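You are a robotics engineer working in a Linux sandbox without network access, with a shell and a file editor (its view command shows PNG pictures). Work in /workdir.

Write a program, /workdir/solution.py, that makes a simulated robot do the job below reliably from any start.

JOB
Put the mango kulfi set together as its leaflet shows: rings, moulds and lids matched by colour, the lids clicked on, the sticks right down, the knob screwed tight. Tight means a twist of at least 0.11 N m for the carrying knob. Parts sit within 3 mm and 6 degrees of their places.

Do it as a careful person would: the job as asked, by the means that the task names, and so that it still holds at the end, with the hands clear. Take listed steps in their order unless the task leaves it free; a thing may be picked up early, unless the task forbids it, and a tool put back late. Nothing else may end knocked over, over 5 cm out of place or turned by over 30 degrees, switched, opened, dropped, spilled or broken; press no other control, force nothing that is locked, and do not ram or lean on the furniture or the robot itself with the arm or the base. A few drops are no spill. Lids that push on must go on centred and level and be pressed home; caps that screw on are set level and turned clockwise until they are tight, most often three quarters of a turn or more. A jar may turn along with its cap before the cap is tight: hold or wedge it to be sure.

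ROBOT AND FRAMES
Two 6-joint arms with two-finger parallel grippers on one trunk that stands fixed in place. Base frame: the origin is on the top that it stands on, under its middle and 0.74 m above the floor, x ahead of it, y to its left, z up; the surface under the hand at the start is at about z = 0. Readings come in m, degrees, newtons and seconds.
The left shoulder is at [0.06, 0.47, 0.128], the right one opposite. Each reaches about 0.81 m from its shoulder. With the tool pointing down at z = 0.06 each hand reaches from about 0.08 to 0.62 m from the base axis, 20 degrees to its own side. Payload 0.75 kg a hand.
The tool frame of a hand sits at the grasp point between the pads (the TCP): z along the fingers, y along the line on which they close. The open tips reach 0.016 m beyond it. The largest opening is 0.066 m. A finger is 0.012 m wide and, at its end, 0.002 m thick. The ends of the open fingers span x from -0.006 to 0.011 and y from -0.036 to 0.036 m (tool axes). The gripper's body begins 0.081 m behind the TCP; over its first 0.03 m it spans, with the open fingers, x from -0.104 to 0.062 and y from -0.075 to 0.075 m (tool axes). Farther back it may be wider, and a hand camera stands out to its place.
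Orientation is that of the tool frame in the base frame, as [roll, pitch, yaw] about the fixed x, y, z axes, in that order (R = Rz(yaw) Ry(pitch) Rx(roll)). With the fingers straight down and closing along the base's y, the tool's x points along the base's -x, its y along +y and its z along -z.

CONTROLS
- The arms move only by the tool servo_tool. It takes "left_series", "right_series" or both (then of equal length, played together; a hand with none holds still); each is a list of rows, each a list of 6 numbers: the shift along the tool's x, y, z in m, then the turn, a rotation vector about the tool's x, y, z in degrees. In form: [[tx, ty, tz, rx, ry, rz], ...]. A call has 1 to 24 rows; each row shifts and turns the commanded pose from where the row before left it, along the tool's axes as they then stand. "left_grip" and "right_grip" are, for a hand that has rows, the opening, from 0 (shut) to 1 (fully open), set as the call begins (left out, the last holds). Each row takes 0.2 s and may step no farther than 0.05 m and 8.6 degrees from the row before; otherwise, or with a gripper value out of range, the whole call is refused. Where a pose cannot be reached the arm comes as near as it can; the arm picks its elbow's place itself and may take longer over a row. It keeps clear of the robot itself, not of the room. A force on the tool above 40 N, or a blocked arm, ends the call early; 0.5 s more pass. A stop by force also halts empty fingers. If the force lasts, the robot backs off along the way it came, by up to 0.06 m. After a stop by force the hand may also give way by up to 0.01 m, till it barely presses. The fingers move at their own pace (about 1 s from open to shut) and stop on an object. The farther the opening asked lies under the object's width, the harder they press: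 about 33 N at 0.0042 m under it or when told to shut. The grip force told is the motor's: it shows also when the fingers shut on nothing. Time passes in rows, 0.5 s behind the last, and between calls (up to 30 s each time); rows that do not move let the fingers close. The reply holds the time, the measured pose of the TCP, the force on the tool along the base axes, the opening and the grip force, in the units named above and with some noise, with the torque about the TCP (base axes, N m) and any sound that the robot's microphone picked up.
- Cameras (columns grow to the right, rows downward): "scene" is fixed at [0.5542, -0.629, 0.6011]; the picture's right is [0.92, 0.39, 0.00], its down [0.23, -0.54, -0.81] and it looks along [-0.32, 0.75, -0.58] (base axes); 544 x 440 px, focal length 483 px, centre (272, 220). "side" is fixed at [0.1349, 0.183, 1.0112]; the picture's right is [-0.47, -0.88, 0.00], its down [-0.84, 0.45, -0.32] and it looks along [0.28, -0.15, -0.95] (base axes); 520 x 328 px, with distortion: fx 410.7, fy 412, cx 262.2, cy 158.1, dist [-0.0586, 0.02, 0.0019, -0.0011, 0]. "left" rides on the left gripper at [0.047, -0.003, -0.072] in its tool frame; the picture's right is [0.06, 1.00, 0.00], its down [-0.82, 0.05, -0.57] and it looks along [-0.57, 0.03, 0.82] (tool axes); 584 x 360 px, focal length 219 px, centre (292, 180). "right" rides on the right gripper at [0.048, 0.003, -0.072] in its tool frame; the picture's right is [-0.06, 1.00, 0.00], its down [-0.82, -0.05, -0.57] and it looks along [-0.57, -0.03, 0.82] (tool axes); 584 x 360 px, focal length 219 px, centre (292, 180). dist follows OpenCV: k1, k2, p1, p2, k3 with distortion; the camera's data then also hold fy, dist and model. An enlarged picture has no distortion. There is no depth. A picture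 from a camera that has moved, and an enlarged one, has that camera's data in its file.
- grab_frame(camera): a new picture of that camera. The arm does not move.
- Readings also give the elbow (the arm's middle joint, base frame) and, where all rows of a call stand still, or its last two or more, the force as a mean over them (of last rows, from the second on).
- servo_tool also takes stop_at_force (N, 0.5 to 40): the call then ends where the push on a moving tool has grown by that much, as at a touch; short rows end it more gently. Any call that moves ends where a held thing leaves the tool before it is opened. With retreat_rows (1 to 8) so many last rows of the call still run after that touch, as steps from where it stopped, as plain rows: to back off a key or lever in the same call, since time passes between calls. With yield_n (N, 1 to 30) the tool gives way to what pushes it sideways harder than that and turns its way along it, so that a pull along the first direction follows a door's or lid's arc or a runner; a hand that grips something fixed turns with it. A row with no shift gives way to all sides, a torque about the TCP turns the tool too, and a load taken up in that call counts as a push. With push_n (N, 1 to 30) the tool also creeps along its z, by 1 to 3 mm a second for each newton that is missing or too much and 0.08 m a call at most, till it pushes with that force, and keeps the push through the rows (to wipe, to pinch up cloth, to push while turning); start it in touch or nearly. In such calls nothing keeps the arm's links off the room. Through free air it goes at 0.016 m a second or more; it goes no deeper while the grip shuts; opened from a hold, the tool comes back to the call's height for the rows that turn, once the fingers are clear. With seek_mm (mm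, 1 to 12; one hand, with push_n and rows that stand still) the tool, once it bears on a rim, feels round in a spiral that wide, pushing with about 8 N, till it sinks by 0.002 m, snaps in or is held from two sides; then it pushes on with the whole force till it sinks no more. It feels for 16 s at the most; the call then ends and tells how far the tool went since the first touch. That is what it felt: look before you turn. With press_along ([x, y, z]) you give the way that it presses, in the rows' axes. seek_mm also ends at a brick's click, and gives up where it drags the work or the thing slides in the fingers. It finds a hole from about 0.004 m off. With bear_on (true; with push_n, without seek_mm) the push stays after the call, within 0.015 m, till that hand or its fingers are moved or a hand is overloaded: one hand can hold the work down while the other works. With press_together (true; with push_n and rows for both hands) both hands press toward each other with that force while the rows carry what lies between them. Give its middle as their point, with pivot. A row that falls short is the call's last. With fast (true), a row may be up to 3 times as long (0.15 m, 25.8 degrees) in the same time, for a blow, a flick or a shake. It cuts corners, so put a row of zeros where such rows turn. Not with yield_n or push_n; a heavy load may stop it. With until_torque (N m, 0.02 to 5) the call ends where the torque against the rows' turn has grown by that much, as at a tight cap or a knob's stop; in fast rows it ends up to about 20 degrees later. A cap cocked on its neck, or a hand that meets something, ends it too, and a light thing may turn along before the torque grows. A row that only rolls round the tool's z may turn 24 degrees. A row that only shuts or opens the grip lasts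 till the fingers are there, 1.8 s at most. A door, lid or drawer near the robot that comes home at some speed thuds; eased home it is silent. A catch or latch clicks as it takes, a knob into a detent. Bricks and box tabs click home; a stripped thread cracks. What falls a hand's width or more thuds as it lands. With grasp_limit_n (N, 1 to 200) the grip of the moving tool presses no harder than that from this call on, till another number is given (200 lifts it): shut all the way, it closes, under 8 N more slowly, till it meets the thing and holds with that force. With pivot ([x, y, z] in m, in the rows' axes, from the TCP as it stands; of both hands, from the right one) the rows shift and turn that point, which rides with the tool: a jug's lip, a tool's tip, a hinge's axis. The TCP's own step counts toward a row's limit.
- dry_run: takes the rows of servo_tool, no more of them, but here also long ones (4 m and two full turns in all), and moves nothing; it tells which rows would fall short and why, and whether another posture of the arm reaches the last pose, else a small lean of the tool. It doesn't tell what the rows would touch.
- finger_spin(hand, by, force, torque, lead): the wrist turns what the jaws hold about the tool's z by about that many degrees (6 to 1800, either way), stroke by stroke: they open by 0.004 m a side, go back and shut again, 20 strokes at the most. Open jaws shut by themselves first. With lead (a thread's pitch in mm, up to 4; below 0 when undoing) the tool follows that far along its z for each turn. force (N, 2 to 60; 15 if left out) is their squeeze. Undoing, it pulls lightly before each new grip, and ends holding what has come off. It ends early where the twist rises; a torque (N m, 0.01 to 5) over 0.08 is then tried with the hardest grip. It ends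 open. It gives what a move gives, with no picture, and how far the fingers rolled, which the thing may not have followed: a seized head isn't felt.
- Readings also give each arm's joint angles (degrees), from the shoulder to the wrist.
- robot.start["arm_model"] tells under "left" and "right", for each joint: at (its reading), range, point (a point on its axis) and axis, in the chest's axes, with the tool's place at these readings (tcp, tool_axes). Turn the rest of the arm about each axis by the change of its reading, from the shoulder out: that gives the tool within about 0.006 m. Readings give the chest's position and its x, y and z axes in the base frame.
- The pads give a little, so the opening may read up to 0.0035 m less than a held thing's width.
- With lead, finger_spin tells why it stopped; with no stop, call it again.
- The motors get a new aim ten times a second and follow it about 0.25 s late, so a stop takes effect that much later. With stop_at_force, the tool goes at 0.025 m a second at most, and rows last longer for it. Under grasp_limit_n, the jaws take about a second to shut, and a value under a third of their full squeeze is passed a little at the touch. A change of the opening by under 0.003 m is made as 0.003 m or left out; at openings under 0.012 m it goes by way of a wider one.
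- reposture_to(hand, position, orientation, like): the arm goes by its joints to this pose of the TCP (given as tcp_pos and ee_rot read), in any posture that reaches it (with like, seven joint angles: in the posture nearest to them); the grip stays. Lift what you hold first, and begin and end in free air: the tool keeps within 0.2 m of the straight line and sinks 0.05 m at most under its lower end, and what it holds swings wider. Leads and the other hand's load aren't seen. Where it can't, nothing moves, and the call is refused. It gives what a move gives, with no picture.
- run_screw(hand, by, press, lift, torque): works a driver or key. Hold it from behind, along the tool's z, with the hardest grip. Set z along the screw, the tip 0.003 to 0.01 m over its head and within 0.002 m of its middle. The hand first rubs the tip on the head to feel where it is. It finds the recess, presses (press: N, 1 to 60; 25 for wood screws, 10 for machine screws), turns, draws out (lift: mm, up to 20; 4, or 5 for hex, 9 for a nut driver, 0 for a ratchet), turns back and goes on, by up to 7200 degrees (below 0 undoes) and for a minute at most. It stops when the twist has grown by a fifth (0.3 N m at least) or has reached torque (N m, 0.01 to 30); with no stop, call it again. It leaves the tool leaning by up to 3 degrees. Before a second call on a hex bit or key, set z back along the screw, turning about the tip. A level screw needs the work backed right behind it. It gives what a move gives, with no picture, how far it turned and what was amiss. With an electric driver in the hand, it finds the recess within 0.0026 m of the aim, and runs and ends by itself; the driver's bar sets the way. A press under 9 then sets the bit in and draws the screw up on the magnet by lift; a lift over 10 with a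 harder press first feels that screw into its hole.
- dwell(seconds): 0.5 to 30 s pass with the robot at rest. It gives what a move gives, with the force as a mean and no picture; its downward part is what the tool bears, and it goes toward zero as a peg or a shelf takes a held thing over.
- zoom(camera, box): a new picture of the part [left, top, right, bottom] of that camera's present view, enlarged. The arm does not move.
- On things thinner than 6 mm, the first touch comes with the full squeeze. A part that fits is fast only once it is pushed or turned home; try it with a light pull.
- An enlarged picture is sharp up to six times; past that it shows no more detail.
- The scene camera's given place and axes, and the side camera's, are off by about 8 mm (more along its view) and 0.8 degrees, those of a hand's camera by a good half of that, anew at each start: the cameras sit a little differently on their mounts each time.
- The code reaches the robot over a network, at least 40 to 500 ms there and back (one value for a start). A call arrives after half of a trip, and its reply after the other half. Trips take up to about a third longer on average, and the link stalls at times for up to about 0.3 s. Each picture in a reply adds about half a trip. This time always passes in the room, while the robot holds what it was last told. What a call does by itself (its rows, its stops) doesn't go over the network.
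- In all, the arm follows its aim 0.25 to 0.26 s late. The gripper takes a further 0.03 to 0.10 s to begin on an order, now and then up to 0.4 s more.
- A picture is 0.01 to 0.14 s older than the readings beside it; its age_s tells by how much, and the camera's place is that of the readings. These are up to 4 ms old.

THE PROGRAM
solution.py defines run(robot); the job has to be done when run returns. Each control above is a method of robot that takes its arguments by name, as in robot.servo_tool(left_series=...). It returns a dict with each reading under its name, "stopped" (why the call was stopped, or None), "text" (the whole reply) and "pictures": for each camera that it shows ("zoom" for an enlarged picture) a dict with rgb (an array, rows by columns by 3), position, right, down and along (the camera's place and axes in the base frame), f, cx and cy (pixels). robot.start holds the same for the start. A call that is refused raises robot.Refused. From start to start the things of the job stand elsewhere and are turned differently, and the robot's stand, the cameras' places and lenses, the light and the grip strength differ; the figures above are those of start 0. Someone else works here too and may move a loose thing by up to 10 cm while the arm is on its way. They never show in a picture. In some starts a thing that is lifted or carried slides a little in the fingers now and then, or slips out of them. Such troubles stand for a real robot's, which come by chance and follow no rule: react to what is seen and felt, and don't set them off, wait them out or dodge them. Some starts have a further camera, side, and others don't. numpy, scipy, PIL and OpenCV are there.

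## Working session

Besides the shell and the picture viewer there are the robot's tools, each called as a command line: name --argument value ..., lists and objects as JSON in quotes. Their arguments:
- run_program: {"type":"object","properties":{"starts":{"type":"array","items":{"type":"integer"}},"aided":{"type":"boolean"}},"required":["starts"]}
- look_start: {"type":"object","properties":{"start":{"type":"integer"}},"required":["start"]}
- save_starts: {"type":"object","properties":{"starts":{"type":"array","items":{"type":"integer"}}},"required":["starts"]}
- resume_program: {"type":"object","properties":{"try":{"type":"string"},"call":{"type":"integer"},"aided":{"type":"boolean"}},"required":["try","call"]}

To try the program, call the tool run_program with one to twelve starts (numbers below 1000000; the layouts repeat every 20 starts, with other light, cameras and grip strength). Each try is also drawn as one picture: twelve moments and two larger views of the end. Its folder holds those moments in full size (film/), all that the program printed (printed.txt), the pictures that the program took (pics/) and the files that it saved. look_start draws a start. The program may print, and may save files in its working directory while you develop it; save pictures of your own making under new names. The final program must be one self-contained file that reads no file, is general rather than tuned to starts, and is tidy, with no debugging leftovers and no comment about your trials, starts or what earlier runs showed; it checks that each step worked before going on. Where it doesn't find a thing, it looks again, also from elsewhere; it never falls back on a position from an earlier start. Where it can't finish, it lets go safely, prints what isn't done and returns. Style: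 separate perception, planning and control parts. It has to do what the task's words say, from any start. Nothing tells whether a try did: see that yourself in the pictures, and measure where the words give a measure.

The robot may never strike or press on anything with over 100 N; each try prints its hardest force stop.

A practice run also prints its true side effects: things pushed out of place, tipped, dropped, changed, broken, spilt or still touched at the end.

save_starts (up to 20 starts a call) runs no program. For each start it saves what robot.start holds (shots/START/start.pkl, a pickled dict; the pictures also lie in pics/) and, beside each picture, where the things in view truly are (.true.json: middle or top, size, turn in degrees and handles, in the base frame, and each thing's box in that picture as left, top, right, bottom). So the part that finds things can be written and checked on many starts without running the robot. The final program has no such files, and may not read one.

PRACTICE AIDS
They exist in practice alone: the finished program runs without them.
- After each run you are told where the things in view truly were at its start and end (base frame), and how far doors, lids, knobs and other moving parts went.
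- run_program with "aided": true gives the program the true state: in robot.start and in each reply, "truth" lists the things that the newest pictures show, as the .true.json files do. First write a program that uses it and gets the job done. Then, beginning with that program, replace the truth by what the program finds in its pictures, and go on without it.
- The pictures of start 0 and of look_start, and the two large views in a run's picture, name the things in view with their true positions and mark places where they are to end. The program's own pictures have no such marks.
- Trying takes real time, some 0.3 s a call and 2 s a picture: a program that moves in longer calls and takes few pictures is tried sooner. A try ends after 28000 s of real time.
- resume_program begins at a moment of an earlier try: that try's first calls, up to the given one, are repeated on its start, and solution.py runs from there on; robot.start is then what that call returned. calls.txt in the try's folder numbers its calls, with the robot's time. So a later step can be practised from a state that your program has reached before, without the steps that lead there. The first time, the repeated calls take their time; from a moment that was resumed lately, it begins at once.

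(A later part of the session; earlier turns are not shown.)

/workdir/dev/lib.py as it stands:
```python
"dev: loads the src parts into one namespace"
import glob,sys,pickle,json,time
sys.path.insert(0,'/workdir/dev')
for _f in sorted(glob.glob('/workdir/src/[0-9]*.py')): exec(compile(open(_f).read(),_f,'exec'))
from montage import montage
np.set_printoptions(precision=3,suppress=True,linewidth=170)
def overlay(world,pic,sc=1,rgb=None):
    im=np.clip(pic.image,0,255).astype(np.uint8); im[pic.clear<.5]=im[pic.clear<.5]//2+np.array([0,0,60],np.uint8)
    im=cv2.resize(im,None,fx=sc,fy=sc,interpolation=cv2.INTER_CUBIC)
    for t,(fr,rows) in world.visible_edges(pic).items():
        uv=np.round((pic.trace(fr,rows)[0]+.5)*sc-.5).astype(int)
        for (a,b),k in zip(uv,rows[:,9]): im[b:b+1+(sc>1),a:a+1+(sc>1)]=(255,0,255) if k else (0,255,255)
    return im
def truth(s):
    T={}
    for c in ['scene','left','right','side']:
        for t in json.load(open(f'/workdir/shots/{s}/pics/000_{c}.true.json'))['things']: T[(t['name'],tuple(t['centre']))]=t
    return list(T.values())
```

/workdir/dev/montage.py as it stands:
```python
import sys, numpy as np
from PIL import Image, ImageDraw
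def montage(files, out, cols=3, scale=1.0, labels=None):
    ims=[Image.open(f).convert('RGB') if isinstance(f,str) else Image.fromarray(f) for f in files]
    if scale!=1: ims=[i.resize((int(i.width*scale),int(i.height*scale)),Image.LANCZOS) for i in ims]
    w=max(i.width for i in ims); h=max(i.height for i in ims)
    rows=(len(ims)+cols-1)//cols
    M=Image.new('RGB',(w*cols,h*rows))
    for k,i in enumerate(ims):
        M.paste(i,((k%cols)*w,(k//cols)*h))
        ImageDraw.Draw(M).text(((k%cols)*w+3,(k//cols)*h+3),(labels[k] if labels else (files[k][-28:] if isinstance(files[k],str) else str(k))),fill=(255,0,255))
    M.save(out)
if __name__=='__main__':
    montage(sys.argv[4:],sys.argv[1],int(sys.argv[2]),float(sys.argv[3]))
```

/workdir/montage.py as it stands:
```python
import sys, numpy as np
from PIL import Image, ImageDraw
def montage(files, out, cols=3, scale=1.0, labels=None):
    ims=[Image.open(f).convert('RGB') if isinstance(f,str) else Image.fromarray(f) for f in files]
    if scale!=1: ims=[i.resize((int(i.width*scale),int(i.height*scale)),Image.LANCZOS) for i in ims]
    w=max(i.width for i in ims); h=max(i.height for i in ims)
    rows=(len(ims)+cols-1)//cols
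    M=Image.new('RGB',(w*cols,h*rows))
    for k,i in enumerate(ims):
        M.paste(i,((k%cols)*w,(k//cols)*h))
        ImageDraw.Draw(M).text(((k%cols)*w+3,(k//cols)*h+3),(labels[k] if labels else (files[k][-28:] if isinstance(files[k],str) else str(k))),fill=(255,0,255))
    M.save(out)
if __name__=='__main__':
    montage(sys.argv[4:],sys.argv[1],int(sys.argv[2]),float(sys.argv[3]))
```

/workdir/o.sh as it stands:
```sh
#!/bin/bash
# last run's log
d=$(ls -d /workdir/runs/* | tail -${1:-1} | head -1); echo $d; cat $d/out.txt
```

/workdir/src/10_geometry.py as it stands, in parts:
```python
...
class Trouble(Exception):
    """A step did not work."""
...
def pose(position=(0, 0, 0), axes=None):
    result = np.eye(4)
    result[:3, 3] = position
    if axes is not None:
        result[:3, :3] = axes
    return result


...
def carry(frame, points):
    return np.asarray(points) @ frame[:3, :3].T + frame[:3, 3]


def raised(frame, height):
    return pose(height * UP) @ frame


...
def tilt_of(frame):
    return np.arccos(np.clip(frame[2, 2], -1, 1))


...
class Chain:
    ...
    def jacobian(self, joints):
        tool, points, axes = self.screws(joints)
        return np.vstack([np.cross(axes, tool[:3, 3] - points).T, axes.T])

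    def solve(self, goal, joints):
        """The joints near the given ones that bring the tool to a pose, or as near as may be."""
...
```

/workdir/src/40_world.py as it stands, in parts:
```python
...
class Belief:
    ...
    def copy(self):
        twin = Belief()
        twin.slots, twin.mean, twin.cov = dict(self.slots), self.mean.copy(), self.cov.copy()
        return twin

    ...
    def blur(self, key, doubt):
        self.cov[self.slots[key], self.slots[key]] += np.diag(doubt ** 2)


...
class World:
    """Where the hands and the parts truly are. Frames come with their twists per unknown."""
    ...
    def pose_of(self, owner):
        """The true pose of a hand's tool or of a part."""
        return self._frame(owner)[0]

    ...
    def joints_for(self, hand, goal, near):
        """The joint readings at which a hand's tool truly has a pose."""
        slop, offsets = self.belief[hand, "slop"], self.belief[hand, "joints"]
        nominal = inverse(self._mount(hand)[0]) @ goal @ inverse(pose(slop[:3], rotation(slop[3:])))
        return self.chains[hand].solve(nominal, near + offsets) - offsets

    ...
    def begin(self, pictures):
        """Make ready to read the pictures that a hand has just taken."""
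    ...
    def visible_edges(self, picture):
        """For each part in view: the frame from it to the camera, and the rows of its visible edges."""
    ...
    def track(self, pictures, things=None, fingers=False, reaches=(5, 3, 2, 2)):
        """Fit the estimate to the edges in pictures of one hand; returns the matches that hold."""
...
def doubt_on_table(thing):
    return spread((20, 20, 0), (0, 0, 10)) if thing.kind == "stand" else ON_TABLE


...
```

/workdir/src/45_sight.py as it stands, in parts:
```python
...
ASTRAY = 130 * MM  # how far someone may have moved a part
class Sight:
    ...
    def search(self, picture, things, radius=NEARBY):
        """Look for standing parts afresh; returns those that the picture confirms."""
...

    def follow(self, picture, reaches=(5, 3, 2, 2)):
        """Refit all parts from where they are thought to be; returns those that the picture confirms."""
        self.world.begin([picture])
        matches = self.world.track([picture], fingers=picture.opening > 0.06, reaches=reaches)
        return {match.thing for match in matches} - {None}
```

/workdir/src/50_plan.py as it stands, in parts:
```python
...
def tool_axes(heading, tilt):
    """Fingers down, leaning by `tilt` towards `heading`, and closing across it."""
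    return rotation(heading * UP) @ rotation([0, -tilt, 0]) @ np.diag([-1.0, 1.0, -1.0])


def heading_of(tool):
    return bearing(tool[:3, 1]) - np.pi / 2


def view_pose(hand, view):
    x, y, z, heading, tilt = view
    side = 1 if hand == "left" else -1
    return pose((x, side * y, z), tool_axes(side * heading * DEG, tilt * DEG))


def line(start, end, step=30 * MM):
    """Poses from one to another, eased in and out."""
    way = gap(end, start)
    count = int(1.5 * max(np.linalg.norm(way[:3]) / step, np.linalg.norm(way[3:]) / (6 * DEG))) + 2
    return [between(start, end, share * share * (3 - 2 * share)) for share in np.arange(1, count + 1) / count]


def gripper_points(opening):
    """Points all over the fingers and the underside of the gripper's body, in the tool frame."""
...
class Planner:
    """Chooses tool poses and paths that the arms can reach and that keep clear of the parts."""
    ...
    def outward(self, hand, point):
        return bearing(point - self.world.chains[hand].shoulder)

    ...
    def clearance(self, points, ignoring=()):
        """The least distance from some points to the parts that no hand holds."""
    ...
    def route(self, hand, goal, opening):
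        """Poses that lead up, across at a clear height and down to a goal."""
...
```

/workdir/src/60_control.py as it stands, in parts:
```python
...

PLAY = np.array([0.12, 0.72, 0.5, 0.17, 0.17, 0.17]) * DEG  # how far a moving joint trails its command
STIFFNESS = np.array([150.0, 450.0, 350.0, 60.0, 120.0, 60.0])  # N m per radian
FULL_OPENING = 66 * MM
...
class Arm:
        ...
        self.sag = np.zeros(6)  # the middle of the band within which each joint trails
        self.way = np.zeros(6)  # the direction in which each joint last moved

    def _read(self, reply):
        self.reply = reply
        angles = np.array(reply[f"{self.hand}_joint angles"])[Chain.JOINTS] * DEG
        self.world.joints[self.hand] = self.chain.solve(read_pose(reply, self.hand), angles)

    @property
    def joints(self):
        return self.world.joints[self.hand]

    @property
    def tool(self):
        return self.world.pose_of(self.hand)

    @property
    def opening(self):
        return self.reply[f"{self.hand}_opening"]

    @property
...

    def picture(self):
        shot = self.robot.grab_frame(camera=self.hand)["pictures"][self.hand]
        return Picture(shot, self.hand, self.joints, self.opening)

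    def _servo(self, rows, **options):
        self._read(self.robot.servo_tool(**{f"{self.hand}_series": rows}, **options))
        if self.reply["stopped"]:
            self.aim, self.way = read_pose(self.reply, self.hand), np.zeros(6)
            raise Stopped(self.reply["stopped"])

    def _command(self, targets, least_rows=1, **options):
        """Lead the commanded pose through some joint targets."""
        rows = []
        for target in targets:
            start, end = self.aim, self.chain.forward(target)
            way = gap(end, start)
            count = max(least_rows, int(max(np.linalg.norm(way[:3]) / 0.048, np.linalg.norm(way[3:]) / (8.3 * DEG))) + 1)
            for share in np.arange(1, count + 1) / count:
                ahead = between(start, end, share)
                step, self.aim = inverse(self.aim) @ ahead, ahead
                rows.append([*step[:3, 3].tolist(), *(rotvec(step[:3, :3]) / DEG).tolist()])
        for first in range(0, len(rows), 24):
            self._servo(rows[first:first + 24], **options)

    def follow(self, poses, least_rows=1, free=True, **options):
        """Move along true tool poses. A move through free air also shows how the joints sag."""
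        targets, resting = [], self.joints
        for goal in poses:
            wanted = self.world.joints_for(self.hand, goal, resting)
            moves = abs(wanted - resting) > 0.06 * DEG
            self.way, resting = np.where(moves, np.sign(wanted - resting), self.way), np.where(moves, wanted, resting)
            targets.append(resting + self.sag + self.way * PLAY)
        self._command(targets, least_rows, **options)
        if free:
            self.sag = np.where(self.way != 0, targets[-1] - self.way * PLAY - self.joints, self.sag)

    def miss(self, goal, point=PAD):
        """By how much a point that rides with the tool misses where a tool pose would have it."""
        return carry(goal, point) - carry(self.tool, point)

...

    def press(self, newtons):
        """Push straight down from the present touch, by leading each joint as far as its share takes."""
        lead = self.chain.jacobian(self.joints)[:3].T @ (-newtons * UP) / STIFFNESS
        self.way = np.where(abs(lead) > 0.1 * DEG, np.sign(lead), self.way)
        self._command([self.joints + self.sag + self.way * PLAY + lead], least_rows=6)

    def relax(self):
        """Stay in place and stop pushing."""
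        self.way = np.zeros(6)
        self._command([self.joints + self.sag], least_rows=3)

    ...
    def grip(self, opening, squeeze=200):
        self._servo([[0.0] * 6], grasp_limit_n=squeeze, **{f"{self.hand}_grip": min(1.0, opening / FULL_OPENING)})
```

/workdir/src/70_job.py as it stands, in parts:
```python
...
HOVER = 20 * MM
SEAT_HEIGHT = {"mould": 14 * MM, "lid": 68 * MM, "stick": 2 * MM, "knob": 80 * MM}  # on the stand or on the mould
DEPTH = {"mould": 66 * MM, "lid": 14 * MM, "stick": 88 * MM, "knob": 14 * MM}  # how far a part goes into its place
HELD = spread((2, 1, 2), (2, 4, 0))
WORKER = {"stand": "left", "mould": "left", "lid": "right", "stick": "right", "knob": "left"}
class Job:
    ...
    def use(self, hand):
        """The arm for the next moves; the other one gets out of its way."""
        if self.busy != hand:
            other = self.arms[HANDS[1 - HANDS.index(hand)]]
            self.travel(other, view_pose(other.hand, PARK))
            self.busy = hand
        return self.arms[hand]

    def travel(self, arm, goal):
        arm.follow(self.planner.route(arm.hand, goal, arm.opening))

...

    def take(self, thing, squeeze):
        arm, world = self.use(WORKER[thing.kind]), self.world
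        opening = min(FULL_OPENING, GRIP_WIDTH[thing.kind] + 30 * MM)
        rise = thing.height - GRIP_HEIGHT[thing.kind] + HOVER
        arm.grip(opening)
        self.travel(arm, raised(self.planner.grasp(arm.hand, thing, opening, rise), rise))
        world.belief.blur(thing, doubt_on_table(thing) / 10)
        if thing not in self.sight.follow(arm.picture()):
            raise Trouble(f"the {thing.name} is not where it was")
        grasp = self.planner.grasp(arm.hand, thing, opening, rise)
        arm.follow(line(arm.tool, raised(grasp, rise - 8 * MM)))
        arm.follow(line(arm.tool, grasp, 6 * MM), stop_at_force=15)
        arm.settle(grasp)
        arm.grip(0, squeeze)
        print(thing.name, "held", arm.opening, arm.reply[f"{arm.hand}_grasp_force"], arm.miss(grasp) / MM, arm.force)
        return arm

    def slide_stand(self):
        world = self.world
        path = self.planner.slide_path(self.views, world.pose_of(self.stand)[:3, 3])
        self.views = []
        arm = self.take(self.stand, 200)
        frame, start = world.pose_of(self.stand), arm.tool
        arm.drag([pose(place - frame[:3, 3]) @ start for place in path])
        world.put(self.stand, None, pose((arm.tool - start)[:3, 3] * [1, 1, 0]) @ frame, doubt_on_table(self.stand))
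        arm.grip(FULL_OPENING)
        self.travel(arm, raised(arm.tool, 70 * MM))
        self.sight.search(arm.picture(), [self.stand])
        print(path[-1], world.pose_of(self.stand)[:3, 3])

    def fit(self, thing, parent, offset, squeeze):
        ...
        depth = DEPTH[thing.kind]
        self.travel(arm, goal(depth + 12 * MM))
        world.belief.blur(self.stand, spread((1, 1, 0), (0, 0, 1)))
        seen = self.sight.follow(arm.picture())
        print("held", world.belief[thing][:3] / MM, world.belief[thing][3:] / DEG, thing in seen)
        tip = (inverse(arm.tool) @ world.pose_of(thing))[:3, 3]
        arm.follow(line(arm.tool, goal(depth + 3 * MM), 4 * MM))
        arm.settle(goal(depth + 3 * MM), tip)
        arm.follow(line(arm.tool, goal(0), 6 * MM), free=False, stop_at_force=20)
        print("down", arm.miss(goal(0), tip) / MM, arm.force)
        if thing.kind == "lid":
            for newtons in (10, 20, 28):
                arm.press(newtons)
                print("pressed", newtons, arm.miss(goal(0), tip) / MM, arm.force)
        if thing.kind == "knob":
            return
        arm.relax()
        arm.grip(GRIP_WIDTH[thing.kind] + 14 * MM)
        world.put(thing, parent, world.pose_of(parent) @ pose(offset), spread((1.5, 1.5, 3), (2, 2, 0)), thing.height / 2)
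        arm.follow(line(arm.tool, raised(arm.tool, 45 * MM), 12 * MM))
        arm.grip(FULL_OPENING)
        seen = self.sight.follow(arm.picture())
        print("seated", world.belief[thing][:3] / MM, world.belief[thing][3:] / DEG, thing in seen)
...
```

```bash
cd /workdir
cat > solution.py <<'E'
import sys,time; sys.path.insert(0,'/workdir/dev')
from lib import *
def run(robot):
    sys.stdout=open('out.txt','w',buffering=1)
    w=World(robot.start); arms={h:Arm(robot,w,h) for h in HANDS}; pl=Planner(w); rng=np.random.default_rng(0); data=[]
    def follow(a,poses,gain,thr,scale,rows=1):
        targets,resting=[],a.joints; q0=a.joints; moved=np.zeros(6,bool)
        for goal in poses:
            wanted=w.joints_for(a.hand,goal,resting); moves=abs(wanted-resting)>thr*DEG; moved|=moves
            a.way,resting=np.where(moves,np.sign(wanted-resting),a.way),np.where(moves,wanted,resting)
            targets.append(resting+a.sag+a.way*PLAY*scale)
        a._command(targets,rows)
        data.append((a.hand,len(poses),q0,targets[-1],a.joints,a.way.copy(),wanted))
        a.sag=a.sag+gain*(targets[-1]-a.way*PLAY*scale-a.joints-a.sag)*(a.way!=0)
    for h in HANDS:
        o=arms[HANDS[1-HANDS.index(h)]]; o.follow(pl.route(o.hand,view_pose(o.hand,PARK),.066)); a=arms[h]
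        for gain,thr,scale,rows in[(.3,.1,1,2),(.3,.1,.8,1),(.15,.1,.9,1),(.5,.15,.8,3)]:
            E=[]
            for k in range(10):
                p=np.array([.19,.02,.13])+rng.uniform(-.05,.05,3)*[1,1,.3]; g=pose(p,tool_axes(pl.outward(h,p),18*DEG))
                follow(a,line(a.tool,raised(g,.05)),.5,.06,scale); follow(a,line(a.tool,pose(rng.normal(0,.002,3))@raised(g,.012)),.5,.06,scale)
                follow(a,line(a.tool,g,4*MM),gain,.06,scale); e=[a.miss(g)]
                for i in range(3): follow(a,[g],gain,thr,scale,rows); e.append(a.miss(g))
                E.append(e)
            E=np.array(E)/MM; L=np.hypot(E[...,0],E[...,1])
            print(h,gain,thr,scale,rows,'lat rms',np.sqrt((L**2).mean(0)).round(1),'z rms',np.sqrt((E[...,2]**2).mean(0)).round(1),'best lat',L.min(1).round(1),'mean0',E[:,0].mean(0).round(1))
    pickle.dump(data,open('data.pkl','wb')); sys.stdout=sys.__stdout__
E
```

```text
(no output)
```

run_program --starts '[1]'

```text
start 1: the program ran to its end; ended at 664 s after 483 calls; force stops 0; side effects: none; picture: runs/011_start1/film.png
truly, at the start (base frame, m): kulfi stand middle [0.404, 0.071, 0.047], turned 166.0 degrees; red kulfi mould middle [0.453, 0.324, 0.045], turned -91.0 degrees; yellow kulfi mould middle [0.363, 0.365, 0.045], turned -91.0 degrees; green kulfi mould middle [0.454, 0.404, 0.045], turned -91.0 degrees; blue kulfi mould middle [0.451, 0.244, 0.045], turned -91.0 degrees; white kulfi mould middle [0.362, 0.285, 0.045], turned -91.0 degrees; bamboo stick middle [0.405, -0.111, 0.069], turned -80.0 degrees; bamboo stick middle [0.413, -0.155, 0.069], turned -80.0 degrees; bamboo stick middle [0.421, -0.2, 0.069], turned -80.0 degrees; bamboo stick middle [0.429,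 -0.244, 0.069], turned -80.0 degrees; bamboo stick middle [0.437, -0.288, 0.069], turned -80.0 degrees; red mould lid middle [0.342, -0.295, 0.015], turned -80.0 degrees; yellow mould lid middle [0.313, -0.138, 0.015], turned -80.0 degrees; green mould lid middle [0.237, -0.192, 0.015], turned -80.0 degrees; blue mould lid middle [0.327, -0.217, 0.015], turned -80.0 degrees; white mould lid middle [0.251, -0.271, 0.015], turned -80.0 degrees
truly, at the end (base frame, m): kulfi stand middle [0.404, 0.071, 0.047], turned 166.0 degrees; red kulfi mould middle [0.453, 0.324, 0.045], turned -91.0 degrees; yellow kulfi mould middle [0.363, 0.365, 0.045], turned -91.0 degrees; green kulfi mould middle [0.454, 0.404, 0.045], turned -91.0 degrees; blue kulfi mould middle [0.451, 0.244, 0.045], turned -91.0 degrees; white kulfi mould middle [0.362, 0.285, 0.045], turned -91.0 degrees; bamboo stick middle [0.405, -0.111, 0.069], turned -80.0 degrees; bamboo stick middle [0.413, -0.155, 0.069], turned -80.0 degrees; bamboo stick middle [0.421, -0.2, 0.069], turned -80.0 degrees; bamboo stick middle [0.429, -0.244, 0.069], turned -80.0 degrees; bamboo stick middle [0.437, -0.288, 0.069], turned -80.0 degrees; red mould lid middle [0.342, -0.295, 0.015], turned -80.0 degrees; yellow mould lid middle [0.313, -0.138, 0.015], turned -80.0 degrees; green mould lid middle [0.237, -0.192, 0.015], turned -80.0 degrees; blue mould lid middle [0.327, -0.217, 0.015], turned -80.0 degrees; white mould lid middle [0.251, -0.271, 0.015], turned -80.0 degrees
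```

```bash
cd /workdir; ./o.sh; python3 - <<'E'
import pickle,numpy as np,glob
np.set_printoptions(precision=2,suppress=True,linewidth=150)
D=pickle.load(open(sorted(glob.glob('/workdir/runs/*/data.pkl'))[-1],'rb'))
for h in('left','right'):
  for name,sel in(('long',lambda n:n>1),('small',lambda n:n==1)):
    d=[x for x in D if x[0]==h and sel(x[1])]; q0,c,q=(np.degrees([x[i] for x in d]) for i in(2,3,4))
    for s in(1,-1):
        m=(q-q0)*s>(0.5 if name=='long' else 0.12)
        print(h,name,s,'lag',np.array([np.mean((c-q)[m[:,j],j]) for j in range(6)]),'sd',np.array([np.std((c-q)[m[:,j],j]) for j in range(6)]),m.sum(0))
E
```

```text
/workdir/runs/011_start1
left 0.3 0.1 1 2 lat rms [0.9 1.6 0.6 1. ] z rms [1.1 1.1 1.3 1.5] best lat [0.2 0.4 0.5 0.3 0.8 0.5 0.2 0.8 0.2 0.4] mean0 [ 0.1 -0.2  0.5]
left 0.3 0.1 0.8 1 lat rms [1.3 0.9 1.2 1. ] z rms [0.9 0.6 1.4 0.8] best lat [1.  1.1 0.5 0.8 0.6 0.4 0.4 1.  0.5 0.4] mean0 [-0.5  0.2 -0.5]
left 0.15 0.1 0.9 1 lat rms [0.9 1.2 1.2 1.2] z rms [0.8 1.3 1.4 1. ] best lat [0.7 0.7 0.7 1.4 0.5 0.9 0.6 0.4 0.6 0.3] mean0 [-0.  -0.4  0.5]
left 0.5 0.15 0.8 3 lat rms [1.  1.  1.3 1.7] z rms [1.1 1.1 1.4 2.1] best lat [1.1 0.9 0.8 0.4 0.7 0.9 0.6 0.1 1.  0.7] mean0 [ 0.3 -0.4 -0.1]
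right 0.3 0.1 1 2 lat rms [1.1 1.2 1.  1. ] z rms [1.6 1.9 1.1 1.2] best lat [0.6 0.8 0.5 0.4 0.2 0.5 0.3 0.6 0.3 0.6] mean0 [0.1 0.3 0.7]
right 0.3 0.1 0.8 1 lat rms [0.7 1.2 1.  0.9] z rms [1.4 1.1 0.9 0.9] best lat [0.6 0.3 0.5 0.3 0.4 0.5 0.4 0.2 0.6 0.2] mean0 [ 0.1 -0.2 -1. ]
right 0.15 0.1 0.9 1 lat rms [1.  1.1 1.1 1. ] z rms [1.1 0.8 1.1 1.1] best lat [0.9 0.6 0.7 0.4 1.6 0.8 0.5 0.2 0.5 0.2] mean0 [ 0.1 -0.3 -0.2]
right 0.5 0.15 0.8 3 lat rms [1.5 1.4 1.1 1. ] z rms [1.9 1.  1.7 1.3] best lat [0.5 0.7 0.4 1.4 0.6 0.6 0.9 0.7 0.7 0.2] mean0 [-0.4  0.3 -0.1]
left long 1 lag [0.21 0.42 0.39 0.28 0.18 0.05] sd [0.16 0.19 0.31 0.19 0.3  0.26] [23 77 94  4 38 16]
left long -1 lag [-0.01 -0.78 -0.37  0.27 -0.25  0.02] sd [0.16 0.4  0.29 0.17 0.28 0.28] [21 24 25  5 81 14]
left small 1 lag [ 0.17  0.27  0.32  0.2  -0.06  0.03] sd [0.1  0.14 0.22 0.19 0.14 0.21] [13 25 33 36 27 33]
left small -1 lag [ 0.05 -0.94 -0.3   0.2  -0.11  0.14] sd [0.1  0.15 0.19 0.17 0.21 0.22] [10 13 35 29 36 36]
right long 1 lag [-0.02  0.36  0.58  0.32 -0.07 -0.32] sd [0.13 0.18 0.31 0.07 0.37 0.27] [23 74 90  5 37 18]
right long -1 lag [-0.29 -1.05 -0.55  0.56 -0.59 -0.25] sd [0.14 0.18 0.46 0.13 0.29 0.19] [21 22 27  5 81 13]
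right small 1 lag [-0.12  0.24  0.48  0.44 -0.35 -0.22] sd [0.14 0.15 0.27 0.21 0.17 0.24] [ 9 16 37 24 22 32]
right small -1 lag [-0.23 -1.09 -0.29  0.36 -0.47 -0.26] sd [0.14 0.24 0.23 0.21 0.27 0.25] [ 4 10 25 30 38 33]
```

```bash
cd /workdir; python3 - <<'E'
p='src/60_control.py'; s=open(p).read()
s=s.replace("[0.12, 0.72, 0.5, 0.17, 0.17, 0.17]","[0.08, 0.63, 0.38, 0.0, 0.1, 0.0]")
a=s.index("    def follow(self"); b=s.index("    def press(")
s=s[:a]+'''    def follow(self, poses, learn=0.5, **options):
        """Move along true tool poses, and learn a share of the sag that the end of the move shows."""
        targets, resting = [], self.joints
        for goal in poses:
            wanted = self.world.joints_for(self.hand, goal, resting)
            moves = abs(wanted - resting) > 0.08 * DEG
            self.way, resting = np.where(moves, np.sign(wanted - resting), self.way), np.where(moves, wanted, resting)
            targets.append(resting + self.sag + self.way * PLAY)
        self._command(targets, 2 if len(poses) == 1 else 1, **options)
        self.sag = self.sag + learn * (resting - self.joints)

    def miss(self, goal, point=PAD):
        """By how much a point that rides with the tool misses where a tool pose would have it."""
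        return carry(goal, point) - carry(self.tool, point)

    def settle(self, goal, point=PAD, sideways=1 * MM, upright=2 * MM):
        """Nudge the hand till a point that rides with the tool is where a pose would have it."""
        for attempt in range(8):
            miss = self.miss(goal, point) / (1 + 0.1 * attempt)
            if np.hypot(*miss[:2]) < sideways and abs(miss[2]) < upright:
                return
            self.follow([goal], learn=0.3)

'''+s[b:]
open(p,'w').write(s)
p='src/45_sight.py'; s=open(p).read()
a=s.index("    def follow(self")
s=s[:a]+'''    def follow(self, picture, reaches=(5, 3, 2, 2)):
        """Refit all parts from where they are thought to be; returns those that the picture confirms."""
        world = self.world
        world.begin([picture])
        matches = world.track([picture], fingers=picture.opening > 0.06, reaches=reaches)
        seen = {match.thing for match in matches} - {None}
        gone = [thing for thing, (_, rows) in world.visible_edges(picture).items()
                if thing not in seen and thing.parent is None and len(rows) > 40]
        return seen | self.search(picture, gone, ASTRAY) if gone else seen
'''
open(p,'w').write(s)
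p='src/70_job.py'; s=open(p).read()
s=s.replace("free=False","learn=0")
a=s.index("    def take(self"); b=s.index("    def slide_stand")
s=s[:a]+'''    def find(self, arm, thing):
        """Look for a part that is not where it was, from the viewpoints that are nearest to that place first."""
        last = self.world.pose_of(thing)[:3, 3] if thing in self.world.things else arm.tool[:3, 3]
        for view in sorted((view_pose(arm.hand, view) for view in VIEWS), key=lambda v: np.linalg.norm(v[:2, 3] - last[:2])):
            self.travel(arm, view)
            if self.sight.search(arm.picture(), [thing], ASTRAY):
                return
        raise Trouble(f"the {thing.name} is nowhere to be seen")

    def take(self, thing, squeeze):
        arm, world = self.use(WORKER[thing.kind]), self.world
        opening = min(FULL_OPENING, GRIP_WIDTH[thing.kind] + 30 * MM)
        rise = thing.height - GRIP_HEIGHT[thing.kind] + HOVER
        arm.grip(opening)
        for _ in range(4):
            before = world.pose_of(thing)
            self.travel(arm, raised(self.planner.grasp(arm.hand, thing, opening, rise), rise))
            world.belief.blur(thing, doubt_on_table(thing) / 10)
            if thing not in self.sight.follow(arm.picture()):
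                self.find(arm, thing)
            elif np.linalg.norm(gap(before, world.pose_of(thing))[:3]) < 8 * MM:
                break
        grasp = self.planner.grasp(arm.hand, thing, opening, rise)
        print("clearance", self.planner.clearance(carry(grasp, gripper_points(opening)), [thing]), heading_of(grasp) / DEG, 180 - tilt_of(grasp) / DEG)
        arm.follow(line(arm.tool, raised(grasp, rise - 8 * MM)))
        arm.follow(line(arm.tool, grasp, 6 * MM), stop_at_force=15)
        arm.settle(grasp, sideways=1.5 * MM, upright=1.5 * MM)
        arm.grip(0, squeeze)
        print(thing.name, "held", arm.opening, arm.reply[f"{arm.hand}_grasp_force"], arm.miss(grasp) / MM, arm.force)
        return arm

'''+s[b:]
open(p,'w').write(s)
E
cat > solution.py <<'E'
import sys; sys.path.insert(0,'/workdir/dev')
import harness
def run(robot): harness.run(robot,resume='009_start0/ck_180.pkl',last=9)
E
tail -3 runs/009_start0/calls.txt; head -3 runs/009_start0/calls.txt
```

```text
183 323.3 s servo_tool
184 324.9 s servo_tool
185 324.9 s grab_frame
1 4.3 s servo_tool
2 6.9 s servo_tool
3 6.9 s grab_frame
```

resume_program --try "009_start0" --call 180

```text
start 0: the program ran to its end; ended at 400 s after 50 calls; force stops 0; side effects: none; picture: runs/012_start0/film.png
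truly, at the start (base frame, m): kulfi stand middle [0.371, 0.075, 0.047], turned 80.0 degrees; red kulfi mould middle [0.449, 0.324, 0.045], turned -89.0 degrees; yellow kulfi mould middle [0.359, 0.363, 0.045], turned -89.0 degrees; green kulfi mould middle [0.448, 0.404, 0.045], turned -89.0 degrees; blue kulfi mould middle [0.45, 0.244, 0.045], turned -89.0 degrees; white kulfi mould middle [0.36, 0.283, 0.045], turned -89.0 degrees; bamboo stick middle [0.433, -0.113, 0.069], turned -97.0 degrees; bamboo stick middle [0.428, -0.158, 0.069], turned -97.0 degrees; bamboo stick middle [0.422, -0.202, 0.069], turned -97.0 degrees; bamboo stick middle [0.416, -0.247, 0.069], turned -97.0 degrees; bamboo stick middle [0.411, -0.291, 0.069], turned -97.0 degrees; red mould lid middle [0.318, -0.27, 0.015], turned -97.0 degrees; yellow mould lid middle [0.338, -0.111, 0.015], turned -97.0 degrees; green mould lid middle [0.248, -0.14, 0.015], turned -97.0 degrees; blue mould lid middle [0.328, -0.19, 0.015], turned -97.0 degrees; white mould lid middle [0.238, -0.219, 0.015], turned -97.0 degrees
truly, at the end (base frame, m): kulfi stand middle [0.168, 0.032, 0.047], turned 82.0 degrees; red kulfi mould middle [0.223, 0.025, 0.055], turned -143.0 degrees; yellow kulfi mould middle [0.192, 0.082, 0.055], turned -141.0 degrees; green kulfi mould middle [0.128, 0.07, 0.055], turned -160.0 degrees; blue kulfi mould middle [0.119, 0.006, 0.055], turned -146.0 degrees; white kulfi mould middle [0.178, -0.023, 0.055], turned -119.0 degrees; bamboo stick middle [0.433, -0.113, 0.069], turned -97.0 degrees; bamboo stick middle [0.428, -0.157, 0.069], turned -97.0 degrees; bamboo stick middle [0.422, -0.202, 0.069], turned -97.0 degrees; bamboo stick middle [0.416, -0.247, 0.069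], turned -97.0 degrees; bamboo stick middle [0.411, -0.291, 0.069], turned -97.0 degrees; red mould lid middle [0.318, -0.27, 0.015], turned -97.0 degrees; yellow mould lid middle [0.192, 0.082, 0.095], turned -69.0 degrees; green mould lid middle [0.128, 0.07, 0.097], turned -75.0 degrees; blue mould lid middle [0.328, -0.19, 0.015], turned -97.0 degrees; white mould lid middle [0.238, -0.219, 0.015], turned -97.0 degrees
```

```bash
cd /workdir; ./o.sh | tail -40
```

```text
/workdir/runs/012_start0
   [185] search right 0.7s: 
   [185] follow right 0.8s: basti,basti,blkno,grlid,ststa
   [188] search right 0.3s: yelid
   [190] follow right 0.2s: basti,basti,basti,basti,bllid,yelid
clearance 0.0015100581194322513 44.83651987110465 18.0
   [192] settle 0x [-1.4 -0.2  0.0] -> [-1.4 -0.2  0.0]
yellow lid held 0.0437 33.3 [-0.8336 -0.3244  0.5557] [-0.07  0.49  3.91]
lifted 0.0437 [ 0.9  0.2 -3. ]
   [196] follow right 0.2s: blkno,grmou,remou,ststa,yelid,yemou
held [-0.2776 -0.3259  0.2761] [ 0.0943  0.6359 -0.    ] True
   [198] settle 1x [-1.1  0.5  0.8] -> [-1.0  0.5  0.7]
down [ 0.2112 -0.6894 -3.6634] [ 0.1  2.  10.7]
pressed 10 [ 0.3851 -0.4547 -3.548 ] [ 0.9  3.6 13.3]
pressed 20 [ 0.8833  0.3369 -3.4562] [ 1.1  5.1 20.3]
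   [202] heard: snap
pressed 28 [ 0.8054  0.7716 -2.2848] [ 1.3  7.8 21.7]
   [207] follow right 0.2s: blkno,grmou,remou,ststa,yelid,yemou
seated [0.3425 0.102  2.2938] [-0.2019 -0.0546 -0.    ] True
== step 8 done at call 207, 45s
   [210] follow right 0.2s: bllid,grlid,remou,ststa
clearance 0.021060929844004712 60.531634896045354 18.0
   [213] settle 1x [-0.2 -1.1 -1.7] -> [ 0.0 -0.8 -0.6]
green lid held 0.0437 32.8 [0.4831 0.2076 0.3883] [0.08 0.82 3.63]
lifted 0.0437 [ 0.6  0.6 -3.5]
   [217] follow right 0.2s: blkno,grlid,grmou,remou,ststa,yelid,yemou
held [-0.4105  0.2828 -0.0963] [-0.1501  0.6336  0.    ] True
   [221] settle 3x [0.4 0.6 3.9] -> [ 0.1  0.2 -0.2]
down [-0.1188  0.001  -3.8647] [0.8 0.1 3.6]
pressed 10 [-0.1079 -0.0515 -3.5788] [ 0.4  1.1 11.4]
pressed 20 [ 0.0077  0.6929 -3.3968] [ 0.6  7.  16.3]
pressed 28 [ 0.1163  0.9459 -3.2052] [ 0.9  7.6 20.3]
   [230] follow right 0.2s: blkno,grlid,grmou,remou,ststa,yelid,yemou
seated [0.3138 0.7983 3.4046] [0.5087 0.2835 0.    ] True
== step 9 done at call 230, 33s
```

```bash
cd /workdir
python3 - <<'E'
p='src/60_control.py'; s=open(p).read()
a=s.index("    def press("); b=s.index("    def relax(")
s=s[:a]+'''    def press(self, newtons):
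        """Bring the push on what the hand touches towards a force straight down."""
        lead = self.chain.jacobian(self.joints)[:3].T @ (self.force - newtons * UP) / STIFFNESS
        self._command([self.chain.solve(self.aim, self.joints) + lead], least_rows=4, rest=3)

'''+s[b:]
s=s.replace("def _command(self, targets, least_rows=1, **options):","def _command(self, targets, least_rows=1, rest=0, **options):")
s=s.replace("        for first in range(0, len(rows), 24):","        rows += [[0.0] * 6] * rest\n        for first in range(0, len(rows), 24):")
s=s.replace("[150.0, 450.0, 350.0, 60.0, 120.0, 60.0]","[125.0, 430.0, 350.0, 60.0, 120.0, 60.0]")
s=s.replace('''    def picture(self):''','''    @property
    def sound(self):
        return " ".join(row for row in self.reply["text"].splitlines() if row.startswith("heard"))

    def picture(self):''')
open(p,'w').write(s)
p='src/70_job.py'; s=open(p).read()
s=s.replace('"lid": 68 * MM','"lid": 70 * MM').replace('"lid": 14 * MM','"lid": 12 * MM')
s=s.replace('''            for newtons in (10, 20, 28):
                arm.press(newtons)
                print("pressed", newtons, arm.miss(goal(0), tip) / MM, arm.force)
''','''            for newtons in (12, 20, 26, 30, 33, 33):
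                arm.press(newtons)
                print("pressed", newtons, arm.miss(goal(0), tip) / MM, arm.force)
                if "snap" in arm.sound:
                    break
        if thing.kind == "stick":
            for newtons in (8, 12):
                arm.press(newtons)
                print("pressed", newtons, arm.miss(goal(0), tip) / MM, arm.force)
''')
s=s.replace("opening = min(FULL_OPENING, GRIP_WIDTH[thing.kind] + 30 * MM)","opening = GRIP_WIDTH[thing.kind] + 15 * MM").replace("        arm.grip(opening)\n        for _","        arm.grip(FULL_OPENING)\n        for _")
s=s.replace("        arm.follow(line(arm.tool, raised(grasp, rise - 8 * MM)))","        arm.grip(opening)\n        arm.follow(line(arm.tool, raised(grasp, rise - 8 * MM)))")
open(p,'w').write(s)
E
cat > solution.py <<'E'
import sys; sys.path.insert(0,'/workdir/dev')
import harness
def run(robot): harness.run(robot,resume='012_start0/ck_207.pkl',last=18)
E
```

```text
(no output)
```

resume_program --try "012_start0" --call 207

```text
start 0: the program ran to its end; ended at 754 s after 225 calls; force stops 0; side effects: kf handle is still touched; picture: runs/013_start0/film.png
truly, at the start (base frame, m): kulfi stand middle [0.371, 0.075, 0.047], turned 80.0 degrees; red kulfi mould middle [0.449, 0.324, 0.045], turned -89.0 degrees; yellow kulfi mould middle [0.359, 0.363, 0.045], turned -89.0 degrees; green kulfi mould middle [0.448, 0.404, 0.045], turned -89.0 degrees; blue kulfi mould middle [0.45, 0.244, 0.045], turned -89.0 degrees; white kulfi mould middle [0.36, 0.283, 0.045], turned -89.0 degrees; bamboo stick middle [0.433, -0.113, 0.069], turned -97.0 degrees; bamboo stick middle [0.428, -0.158, 0.069], turned -97.0 degrees; bamboo stick middle [0.422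, -0.202, 0.069], turned -97.0 degrees; bamboo stick middle [0.416, -0.247, 0.069], turned -97.0 degrees; bamboo stick middle [0.411, -0.291, 0.069], turned -97.0 degrees; red mould lid middle [0.318, -0.27, 0.015], turned -97.0 degrees; yellow mould lid middle [0.338, -0.111, 0.015], turned -97.0 degrees; green mould lid middle [0.248, -0.14, 0.015], turned -97.0 degrees; blue mould lid middle [0.328, -0.19, 0.015], turned -97.0 degrees; white mould lid middle [0.238, -0.219, 0.015], turned -97.0 degrees
truly, at the end (base frame, m): kulfi stand middle [0.168, 0.032, 0.047], turned 82.0 degrees; red kulfi mould middle [0.224, 0.023, 0.055], turned -142.0 degrees; yellow kulfi mould middle [0.193, 0.083, 0.055], turned -141.0 degrees; blue kulfi mould middle [0.119, 0.006, 0.055], turned -146.0 degrees; white kulfi mould middle [0.179, -0.023, 0.055], turned -122.0 degrees; bamboo stick middle [0.193, 0.082, 0.083], turned -23.0 degrees; bamboo stick middle [0.129, 0.07, 0.083], turned -30.0 degrees; bamboo stick middle [0.224, 0.023, 0.083], turned -42.0 degrees; bamboo stick middle [0.119, 0.005, 0.083], turned -31.0 degrees; bamboo stick middle [0.179, -0.022, 0.083], turned -37.0 degrees; red mould lid middle [0.224, 0.023, 0.095], turned -109.0 degrees; yellow mould lid middle [0.193, 0.083, 0.095], turned -69.0 degrees; green mould lid middle [0.128, 0.071, 0.095], turned -76.0 degrees; blue mould lid middle [0.119, 0.006, 0.095], turned 0.0 degrees; white mould lid middle [0.179, -0.023, 0.095], turned -80.0 degrees; carrying knob middle [0.168, 0.032, 0.133], turned -130.0 degrees
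```

```bash
cd /workdir; ./o.sh | tail -150 | grep -v "^clearance\|^lifted"
```

```text
/workdir/runs/013_start0
   [210] follow right 0.2s: blkno,bllid,grlid,remou,ststa
   [214] settle 1x [-0.5 -1.7 -1.9] -> [-0.4 -1.1 -1.2]
green lid held 0.0437 32.7 [-0.4232 -1.2568 -0.9881] [-0.36  0.4   5.61]
   [218] follow right 0.2s: blkno,grlid,grmou,remou,ststa,yelid,yemou
held [-0.1871  0.1833  0.2729] [-0.2068  0.7484  0.    ] True
   [224] settle 5x [ 1.7 -0.4  1.4] -> [0.2 0.5 1.7]
down [ 0.0471 -0.0693 -3.2826] [-0.5  0.6  2.7]
pressed 12 [ 0.337  -0.2233 -1.785 ] [-0.04 -1.45  8.59]
pressed 20 [ 0.5773 -0.0379 -1.6472] [ 0.31  1.29 17.93]
   [228] heard: snap
pressed 26 [ 0.4406  0.3218 -0.5364] [ 0.32  1.38 19.29]
   [233] follow right 0.2s: blkno,grlid,grmou,remou,ststa,yelid,yemou
seated [-0.1496 -0.1816  0.2151] [0.3642 0.1631 0.    ] True
== step 9 done at call 233, 35s
   [237] follow right 0.3s: basti,basti,basti,basti,blkno,bllid,relid,remou,ststa,whlid,whmou,yelid,yemou
   [240] settle 0x [-0.6 -1.3 -0.4] -> [-0.6 -1.3 -0.4]
red lid held 0.0437 32.5 [-0.8652 -1.4476 -0.2055] [ 0.84 -0.22  4.4 ]
   [244] follow right 0.2s: blkno,grlid,grmou,relid,remou,ststa,yelid,yemou
held [-1.1078 -0.7038  0.4423] [-0.1248  0.8752  0.    ] True
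   [247] settle 2x [-1.8  0.8  1.2] -> [-0.4 -0.6  0.8]
down [ 0.2725 -0.5159 -2.0183] [-0.5  0.4  3.2]
pressed 12 [ 0.3979 -0.4396 -1.5376] [ 1.26  2.7  11.42]
pressed 20 [ 0.3258 -0.2911 -1.5049] [ 0.56  1.39 15.87]
   [251] heard: snap
pressed 26 [ 0.3365 -0.3085 -0.3229] [ 1.2   2.95 21.47]
   [256] follow right 0.2s: blkno,grlid,grmou,relid,ststa,yelid,yemou
seated [-0.1776 -0.6302  0.2549] [-0.0365 -0.319  -0.    ] True
== step 10 done at call 256, 37s
   [260] follow right 0.2s: basti,basti,basti,basti,bllid
   [263] settle 0x [-0.1 -0.7  0.3] -> [-0.1 -0.7  0.3]
blue lid held 0.0437 33.1 [-0.6554 -0.3683  0.6855] [0.3  0.57 2.17]
   [268] follow right 0.2s: blkno,bllid,grlid,relid,remou,ststa,whmou,yelid
held [-0.4017  0.5241  0.3773] [-0.1618  0.3323  0.    ] True
   [269] settle 0x [-0.1  0.6  0.5] -> [-0.1  0.6  0.5]
down [-0.4875 -0.0724 -2.2174] [-0.3  0.2  6.7]
pressed 12 [-0.2284 -0.2879 -2.0445] [ 0.26 -1.24 10.04]
pressed 20 [-0.0599 -0.0944 -1.8504] [ 0.37  2.25 17.88]
   [273] heard: snap
pressed 26 [-0.1142  0.3192 -0.8799] [ 0.04  3.   19.58]
   [278] follow right 0.3s: blkno,bllid,grlid,grmou,relid,remou,ststa,whmou,yelid,yemou
seated [0.1688 0.6235 0.3912] [-0.1898 -0.1876  0.    ] True
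== step 11 done at call 278, 39s
   [281] follow right 0.2s: basti,relid,ststa,whlid
   [285] settle 1x [-0.3 -0.4 -2.0] -> [-0.9 -0.3  1.0]
white lid held 0.0434 32.9 [ 0.0156 -0.0875  1.6054] [-0.61 -1.2   5.62]
   [289] follow right 0.2s: blkno,bllid,blmou,relid,ststa,whlid,whmou,yelid
held [-0.7236  0.0789  0.5698] [-0.2652  0.4741  0.    ] True
   [294] settle 4x [ 1.2 -0.6  3.0] -> [-0.8  0.9  0.6]
down [-0.8416  0.9175 -1.9283] [ 1.1 -0.4  3.7]
pressed 12 [-0.8914  1.3731 -1.4466] [-0.74 -1.16  9.82]
pressed 20 [-0.8192  1.9684 -1.4786] [-0.46  0.28 16.05]
   [298] heard: snap
pressed 26 [-0.1956  2.0455 -0.4804] [ 1.33  4.63 22.91]
   [303] follow right 0.3s: blkno,bllid,blmou,grlid,grmou,relid,remou,ststa,whlid,whmou,yelid,yemou
seated [0.6637 1.676  0.2274] [-0.3558  0.4207  0.    ] True
== step 12 done at call 303, 39s
   [307] follow right 0.2s: basti,basti,basti,basti
   [310] settle 0x [ 0.9 -1.0  1.0] -> [ 0.9 -1.0  1.0]
bamboo stick held 0.0046 32.8 [ 0.3097 -0.4525  1.0569] [1.07 1.35 2.6 ]
   [315] follow right 0.1s: basti,yelid
held [ 0.4221  0.4507 -0.2642] [-0.0046 -0.4575 -0.    ] True
   [317] settle 1x [-0.9  0.8  1.3] -> [-0.2 -0.9 -0.4]
down [-1.1692 -0.3373 -3.4113] [-0.1  1.2  2.6]
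pressed 8 [-0.7765 -0.2069 -1.8291] [0.07 0.7  7.92]
pressed 12 [-0.4974 -0.229  -1.8648] [-0.33 -1.99  8.26]
   [325] follow right 0.2s: basti,blkno,grlid,ststa,yelid
seated [-0.5274  0.3755 -0.2039] [-0.2947 -0.1999  0.    ] True
== step 13 done at call 325, 31s
   [328] follow right 0.2s: basti,basti,basti,basti
   [332] settle 1x [-0.2  0.6 -2.1] -> [ 0.4  0.6 -1.4]
bamboo stick held 0.0046 32.9 [ 0.5266 -0.3309 -0.2493] [0.61 0.45 3.52]
   [337] follow right 0.2s: basti,basti,grlid,ststa,yelid
held [-0.2912  0.7502  0.0168] [-0.1674 -0.7173 -0.    ] True
   [339] settle 1x [1.2 0.4 2.0] -> [-0.5  1.0  0.3]
down [-1.0289 -0.3263 -1.8253] [-0.7  2.2  8.9]
pressed 8 [-0.6061 -1.6673 -1.7693] [-0.12 -3.06  3.03]
pressed 12 [ 0.1751 -0.5929 -1.5825] [ 0.29  1.78 11.06]
   [347] follow right 0.2s: basti,basti,blkno,grlid,relid,ststa,yelid,yemou
seated [-0.5021  0.5315  0.599 ] [-0.1416  0.1923  0.    ] True
== step 14 done at call 347, 44s
   [350] follow right 0.2s: basti,basti,basti
   [353] settle 0x [1.2 0.4 0.5] -> [1.2 0.4 0.5]
bamboo stick held 0.0046 33.3 [ 1.6667 -0.1043  0.7673] [-0.8  -1.31  1.64]
   [358] follow right 0.2s: basti,basti,basti,grlid,relid,ststa,yelid,yemou
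held [-0.8717  0.1992 -0.2984] [ 0.3705 -1.0945  0.    ] True
   [360] settle 1x [0.5 1.3 0.3] -> [-0.8 -0.3  1.4]
down [-1.6236  1.2905 -1.7522] [0.1 2.  6.5]
pressed 8 [-1.5921  0.7401 -1.7681] [-0.27 -1.12  5.42]
pressed 12 [-1.4922  0.1629 -1.7821] [-0.51 -1.92  9.88]
   [368] follow right 0.2s: basti,basti,basti,blkno,grlid,grmou,remou,ststa,yelid,yemou
seated [-0.6426  1.268  -0.0007] [-0.3858  0.2664  0.    ] True
== step 15 done at call 368, 41s
   [371] follow right 0.2s: basti,basti
   [376] settle 2x [-0.1 -1.6 -1.9] -> [-0.5  1.3  0.9]
bamboo stick held 0.0046 33.0 [-0.473   1.3587  1.1326] [0.35 0.02 1.35]
   [381] follow right 0.2s: basti,basti,basti,bllid,grlid,grmou,remou,ststa,whlid,yelid,yemou
held [-2.0651 -1.4199  0.1932] [-0.065  -0.9167 -0.    ] True
   [385] settle 3x [-1.6  0.9 -1.2] -> [0.7 0.5 1.3]
down [-0.7826  0.3271 -2.7651] [-0.3 -3.3  6.5]
pressed 8 [-0.6844  0.3292 -2.764 ] [-0.69 -2.05  8.82]
pressed 12 [-0.4224  0.5588 -2.8024] [ 0.28 -0.75  9.09]
   [393] follow right 0.3s: basti,basti,basti,basti,blkno,bllid,grlid,grmou,remou,ststa,whlid,yelid,yemou
seated [-0.0661  0.8892  1.7503] [-0.6502  0.3598  0.    ] True
== step 16 done at call 393, 44s
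   [396] follow right 0.1s: basti
   [400] settle 1x [-0.2 -0.9 -1.6] -> [ 0.1 -0.7  0.3]
bamboo stick held 0.0046 32.8 [-0.039  -0.4472  0.3966] [ 0.52 -0.04  3.52]
   [405] follow right 0.2s: basti,basti,basti,basti,bllid,grlid,grmou,relid,remou,ststa,whlid,yelid,yemou
held [0.1333 0.2804 0.4196] [ 0.1222  0.4471 -0.    ] True
   [406] settle 0x [-0.3  0.3  1.0] -> [-0.3  0.3  1.0]
down [-1.4177 -0.4829 -1.9948] [0.3 0.6 2.1]
pressed 8 [-1.7568 -1.5853 -1.7874] [0.02 1.33 9.46]
pressed 12 [-1.561  -1.6671 -1.8079] [-0.24  0.59 11.32]
   [414] follow right 0.3s: basti,basti,basti,basti,blkno,bllid,blmou,grlid,grmou,relid,remou,ststa,whlid,yelid,yemou
seated [-0.5152  0.5328  1.0987] [0.0948 0.3939 0.    ] True
== step 17 done at call 414, 41s
   [418] follow left 0.1s: blkno,ststa
   [422] settle 1x [-0.6  1.4 -0.4] -> [-1.3  0.9 -0.4]
black knob held 0.0304 33.0 [-1.1617  0.9171 -0.3976] [ 2.46 -1.86 -0.12]
   [427] follow left 0.2s: basti,basti,basti,basti,basti,blkno,bllid,blmou,grlid,relid,remou,ststa,yelid
held [ 0.0328 -0.0804  0.3228] [ 0.0122  0.1412 -0.    ] True
   [431] settle 3x [-2.0 -0.9  1.6] -> [ 0.1  0.2 -0.2]
down [-0.5051  0.5393 -8.331 ] [ 0.   1.8 14.2]
== step 18 done at call 432, 26s
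```

```bash
cd /workdir
cat > solution.py <<'E'
import sys; sys.path.insert(0,'/workdir/dev')
import harness
from lib import *
def after(job,spy):
    arm=job.arms['left']; w=job.world
    def show(tag): print(tag,'z',round(w.pose_of(job.knob)[2,3]*1000,1),'roll',np.degrees(arm.joints[5]).round(1),'F',arm.force,'T',arm.reply['left_ft_torque'],arm.opening)
    arm.press(8); show('p')
    for k in range(6):
        arm._servo([[0,0,0,0,0,24.]]+[[0.]*6]*2); show('roll')
    for k in range(3):
        r=spy.finger_spin(hand='left',by=360,force=25,torque=0.2,lead=2); arm._read(r); show('spin'); print(r['clock'],r['stopped'])
def run(robot): harness.run(robot,resume='013_start0/ck_432.pkl',last=18,after=after)
E
```

```text
(no output)
```

resume_program --try "013_start0" --call 432

```text
start 0: the program ran to its end; ended at 857 s after 10 calls; force stops 0; side effects: none; picture: runs/014_start0/film.png
truly, at the start (base frame, m): kulfi stand middle [0.371, 0.075, 0.047], turned 80.0 degrees; red kulfi mould middle [0.449, 0.324, 0.045], turned -89.0 degrees; yellow kulfi mould middle [0.359, 0.363, 0.045], turned -89.0 degrees; green kulfi mould middle [0.448, 0.404, 0.045], turned -89.0 degrees; blue kulfi mould middle [0.45, 0.244, 0.045], turned -89.0 degrees; white kulfi mould middle [0.36, 0.283, 0.045], turned -89.0 degrees; bamboo stick middle [0.433, -0.113, 0.069], turned -97.0 degrees; bamboo stick middle [0.428, -0.158, 0.069], turned -97.0 degrees; bamboo stick middle [0.422, -0.202, 0.069], turned -97.0 degrees; bamboo stick middle [0.416, -0.247, 0.069], turned -97.0 degrees; bamboo stick middle [0.411, -0.291, 0.069], turned -97.0 degrees; red mould lid middle [0.318, -0.27, 0.015], turned -97.0 degrees; yellow mould lid middle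 [0.338, -0.111, 0.015], turned -97.0 degrees; green mould lid middle [0.248, -0.14, 0.015], turned -97.0 degrees; blue mould lid middle [0.328, -0.19, 0.015], turned -97.0 degrees; white mould lid middle [0.238, -0.219, 0.015], turned -97.0 degrees
truly, at the end (base frame, m): kulfi stand middle [0.168, 0.031, 0.047], turned 82.0 degrees; red kulfi mould middle [0.224, 0.023, 0.055], turned -142.0 degrees; yellow kulfi mould middle [0.193, 0.082, 0.055], turned -141.0 degrees; green kulfi mould middle [0.128, 0.071, 0.055], turned -162.0 degrees; blue kulfi mould middle [0.119, 0.006, 0.055], turned -147.0 degrees; white kulfi mould middle [0.178, -0.023, 0.055], turned -122.0 degrees; bamboo stick middle [0.194, 0.082, 0.083], turned -24.0 degrees; bamboo stick middle [0.129, 0.07, 0.083], turned -30.0 degrees; bamboo stick middle [0.224, 0.022, 0.083], turned -42.0 degrees; bamboo stick middle [0.119, 0.005, 0.083], turned -31.0 degrees; bamboo stick middle [0.179, -0.022, 0.083], turned -37.0 degrees; red mould lid middle [0.224, 0.023, 0.095], turned -109.0 degrees; yellow mould lid middle [0.193, 0.082, 0.095], turned -69.0 degrees; green mould lid middle [0.128, 0.071, 0.095], turned -76.0 degrees; blue mould lid middle [0.119, 0.006, 0.095], turned 0.0 degrees; white mould lid middle [0.178, -0.023, 0.095], turned -81.0 degrees
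```

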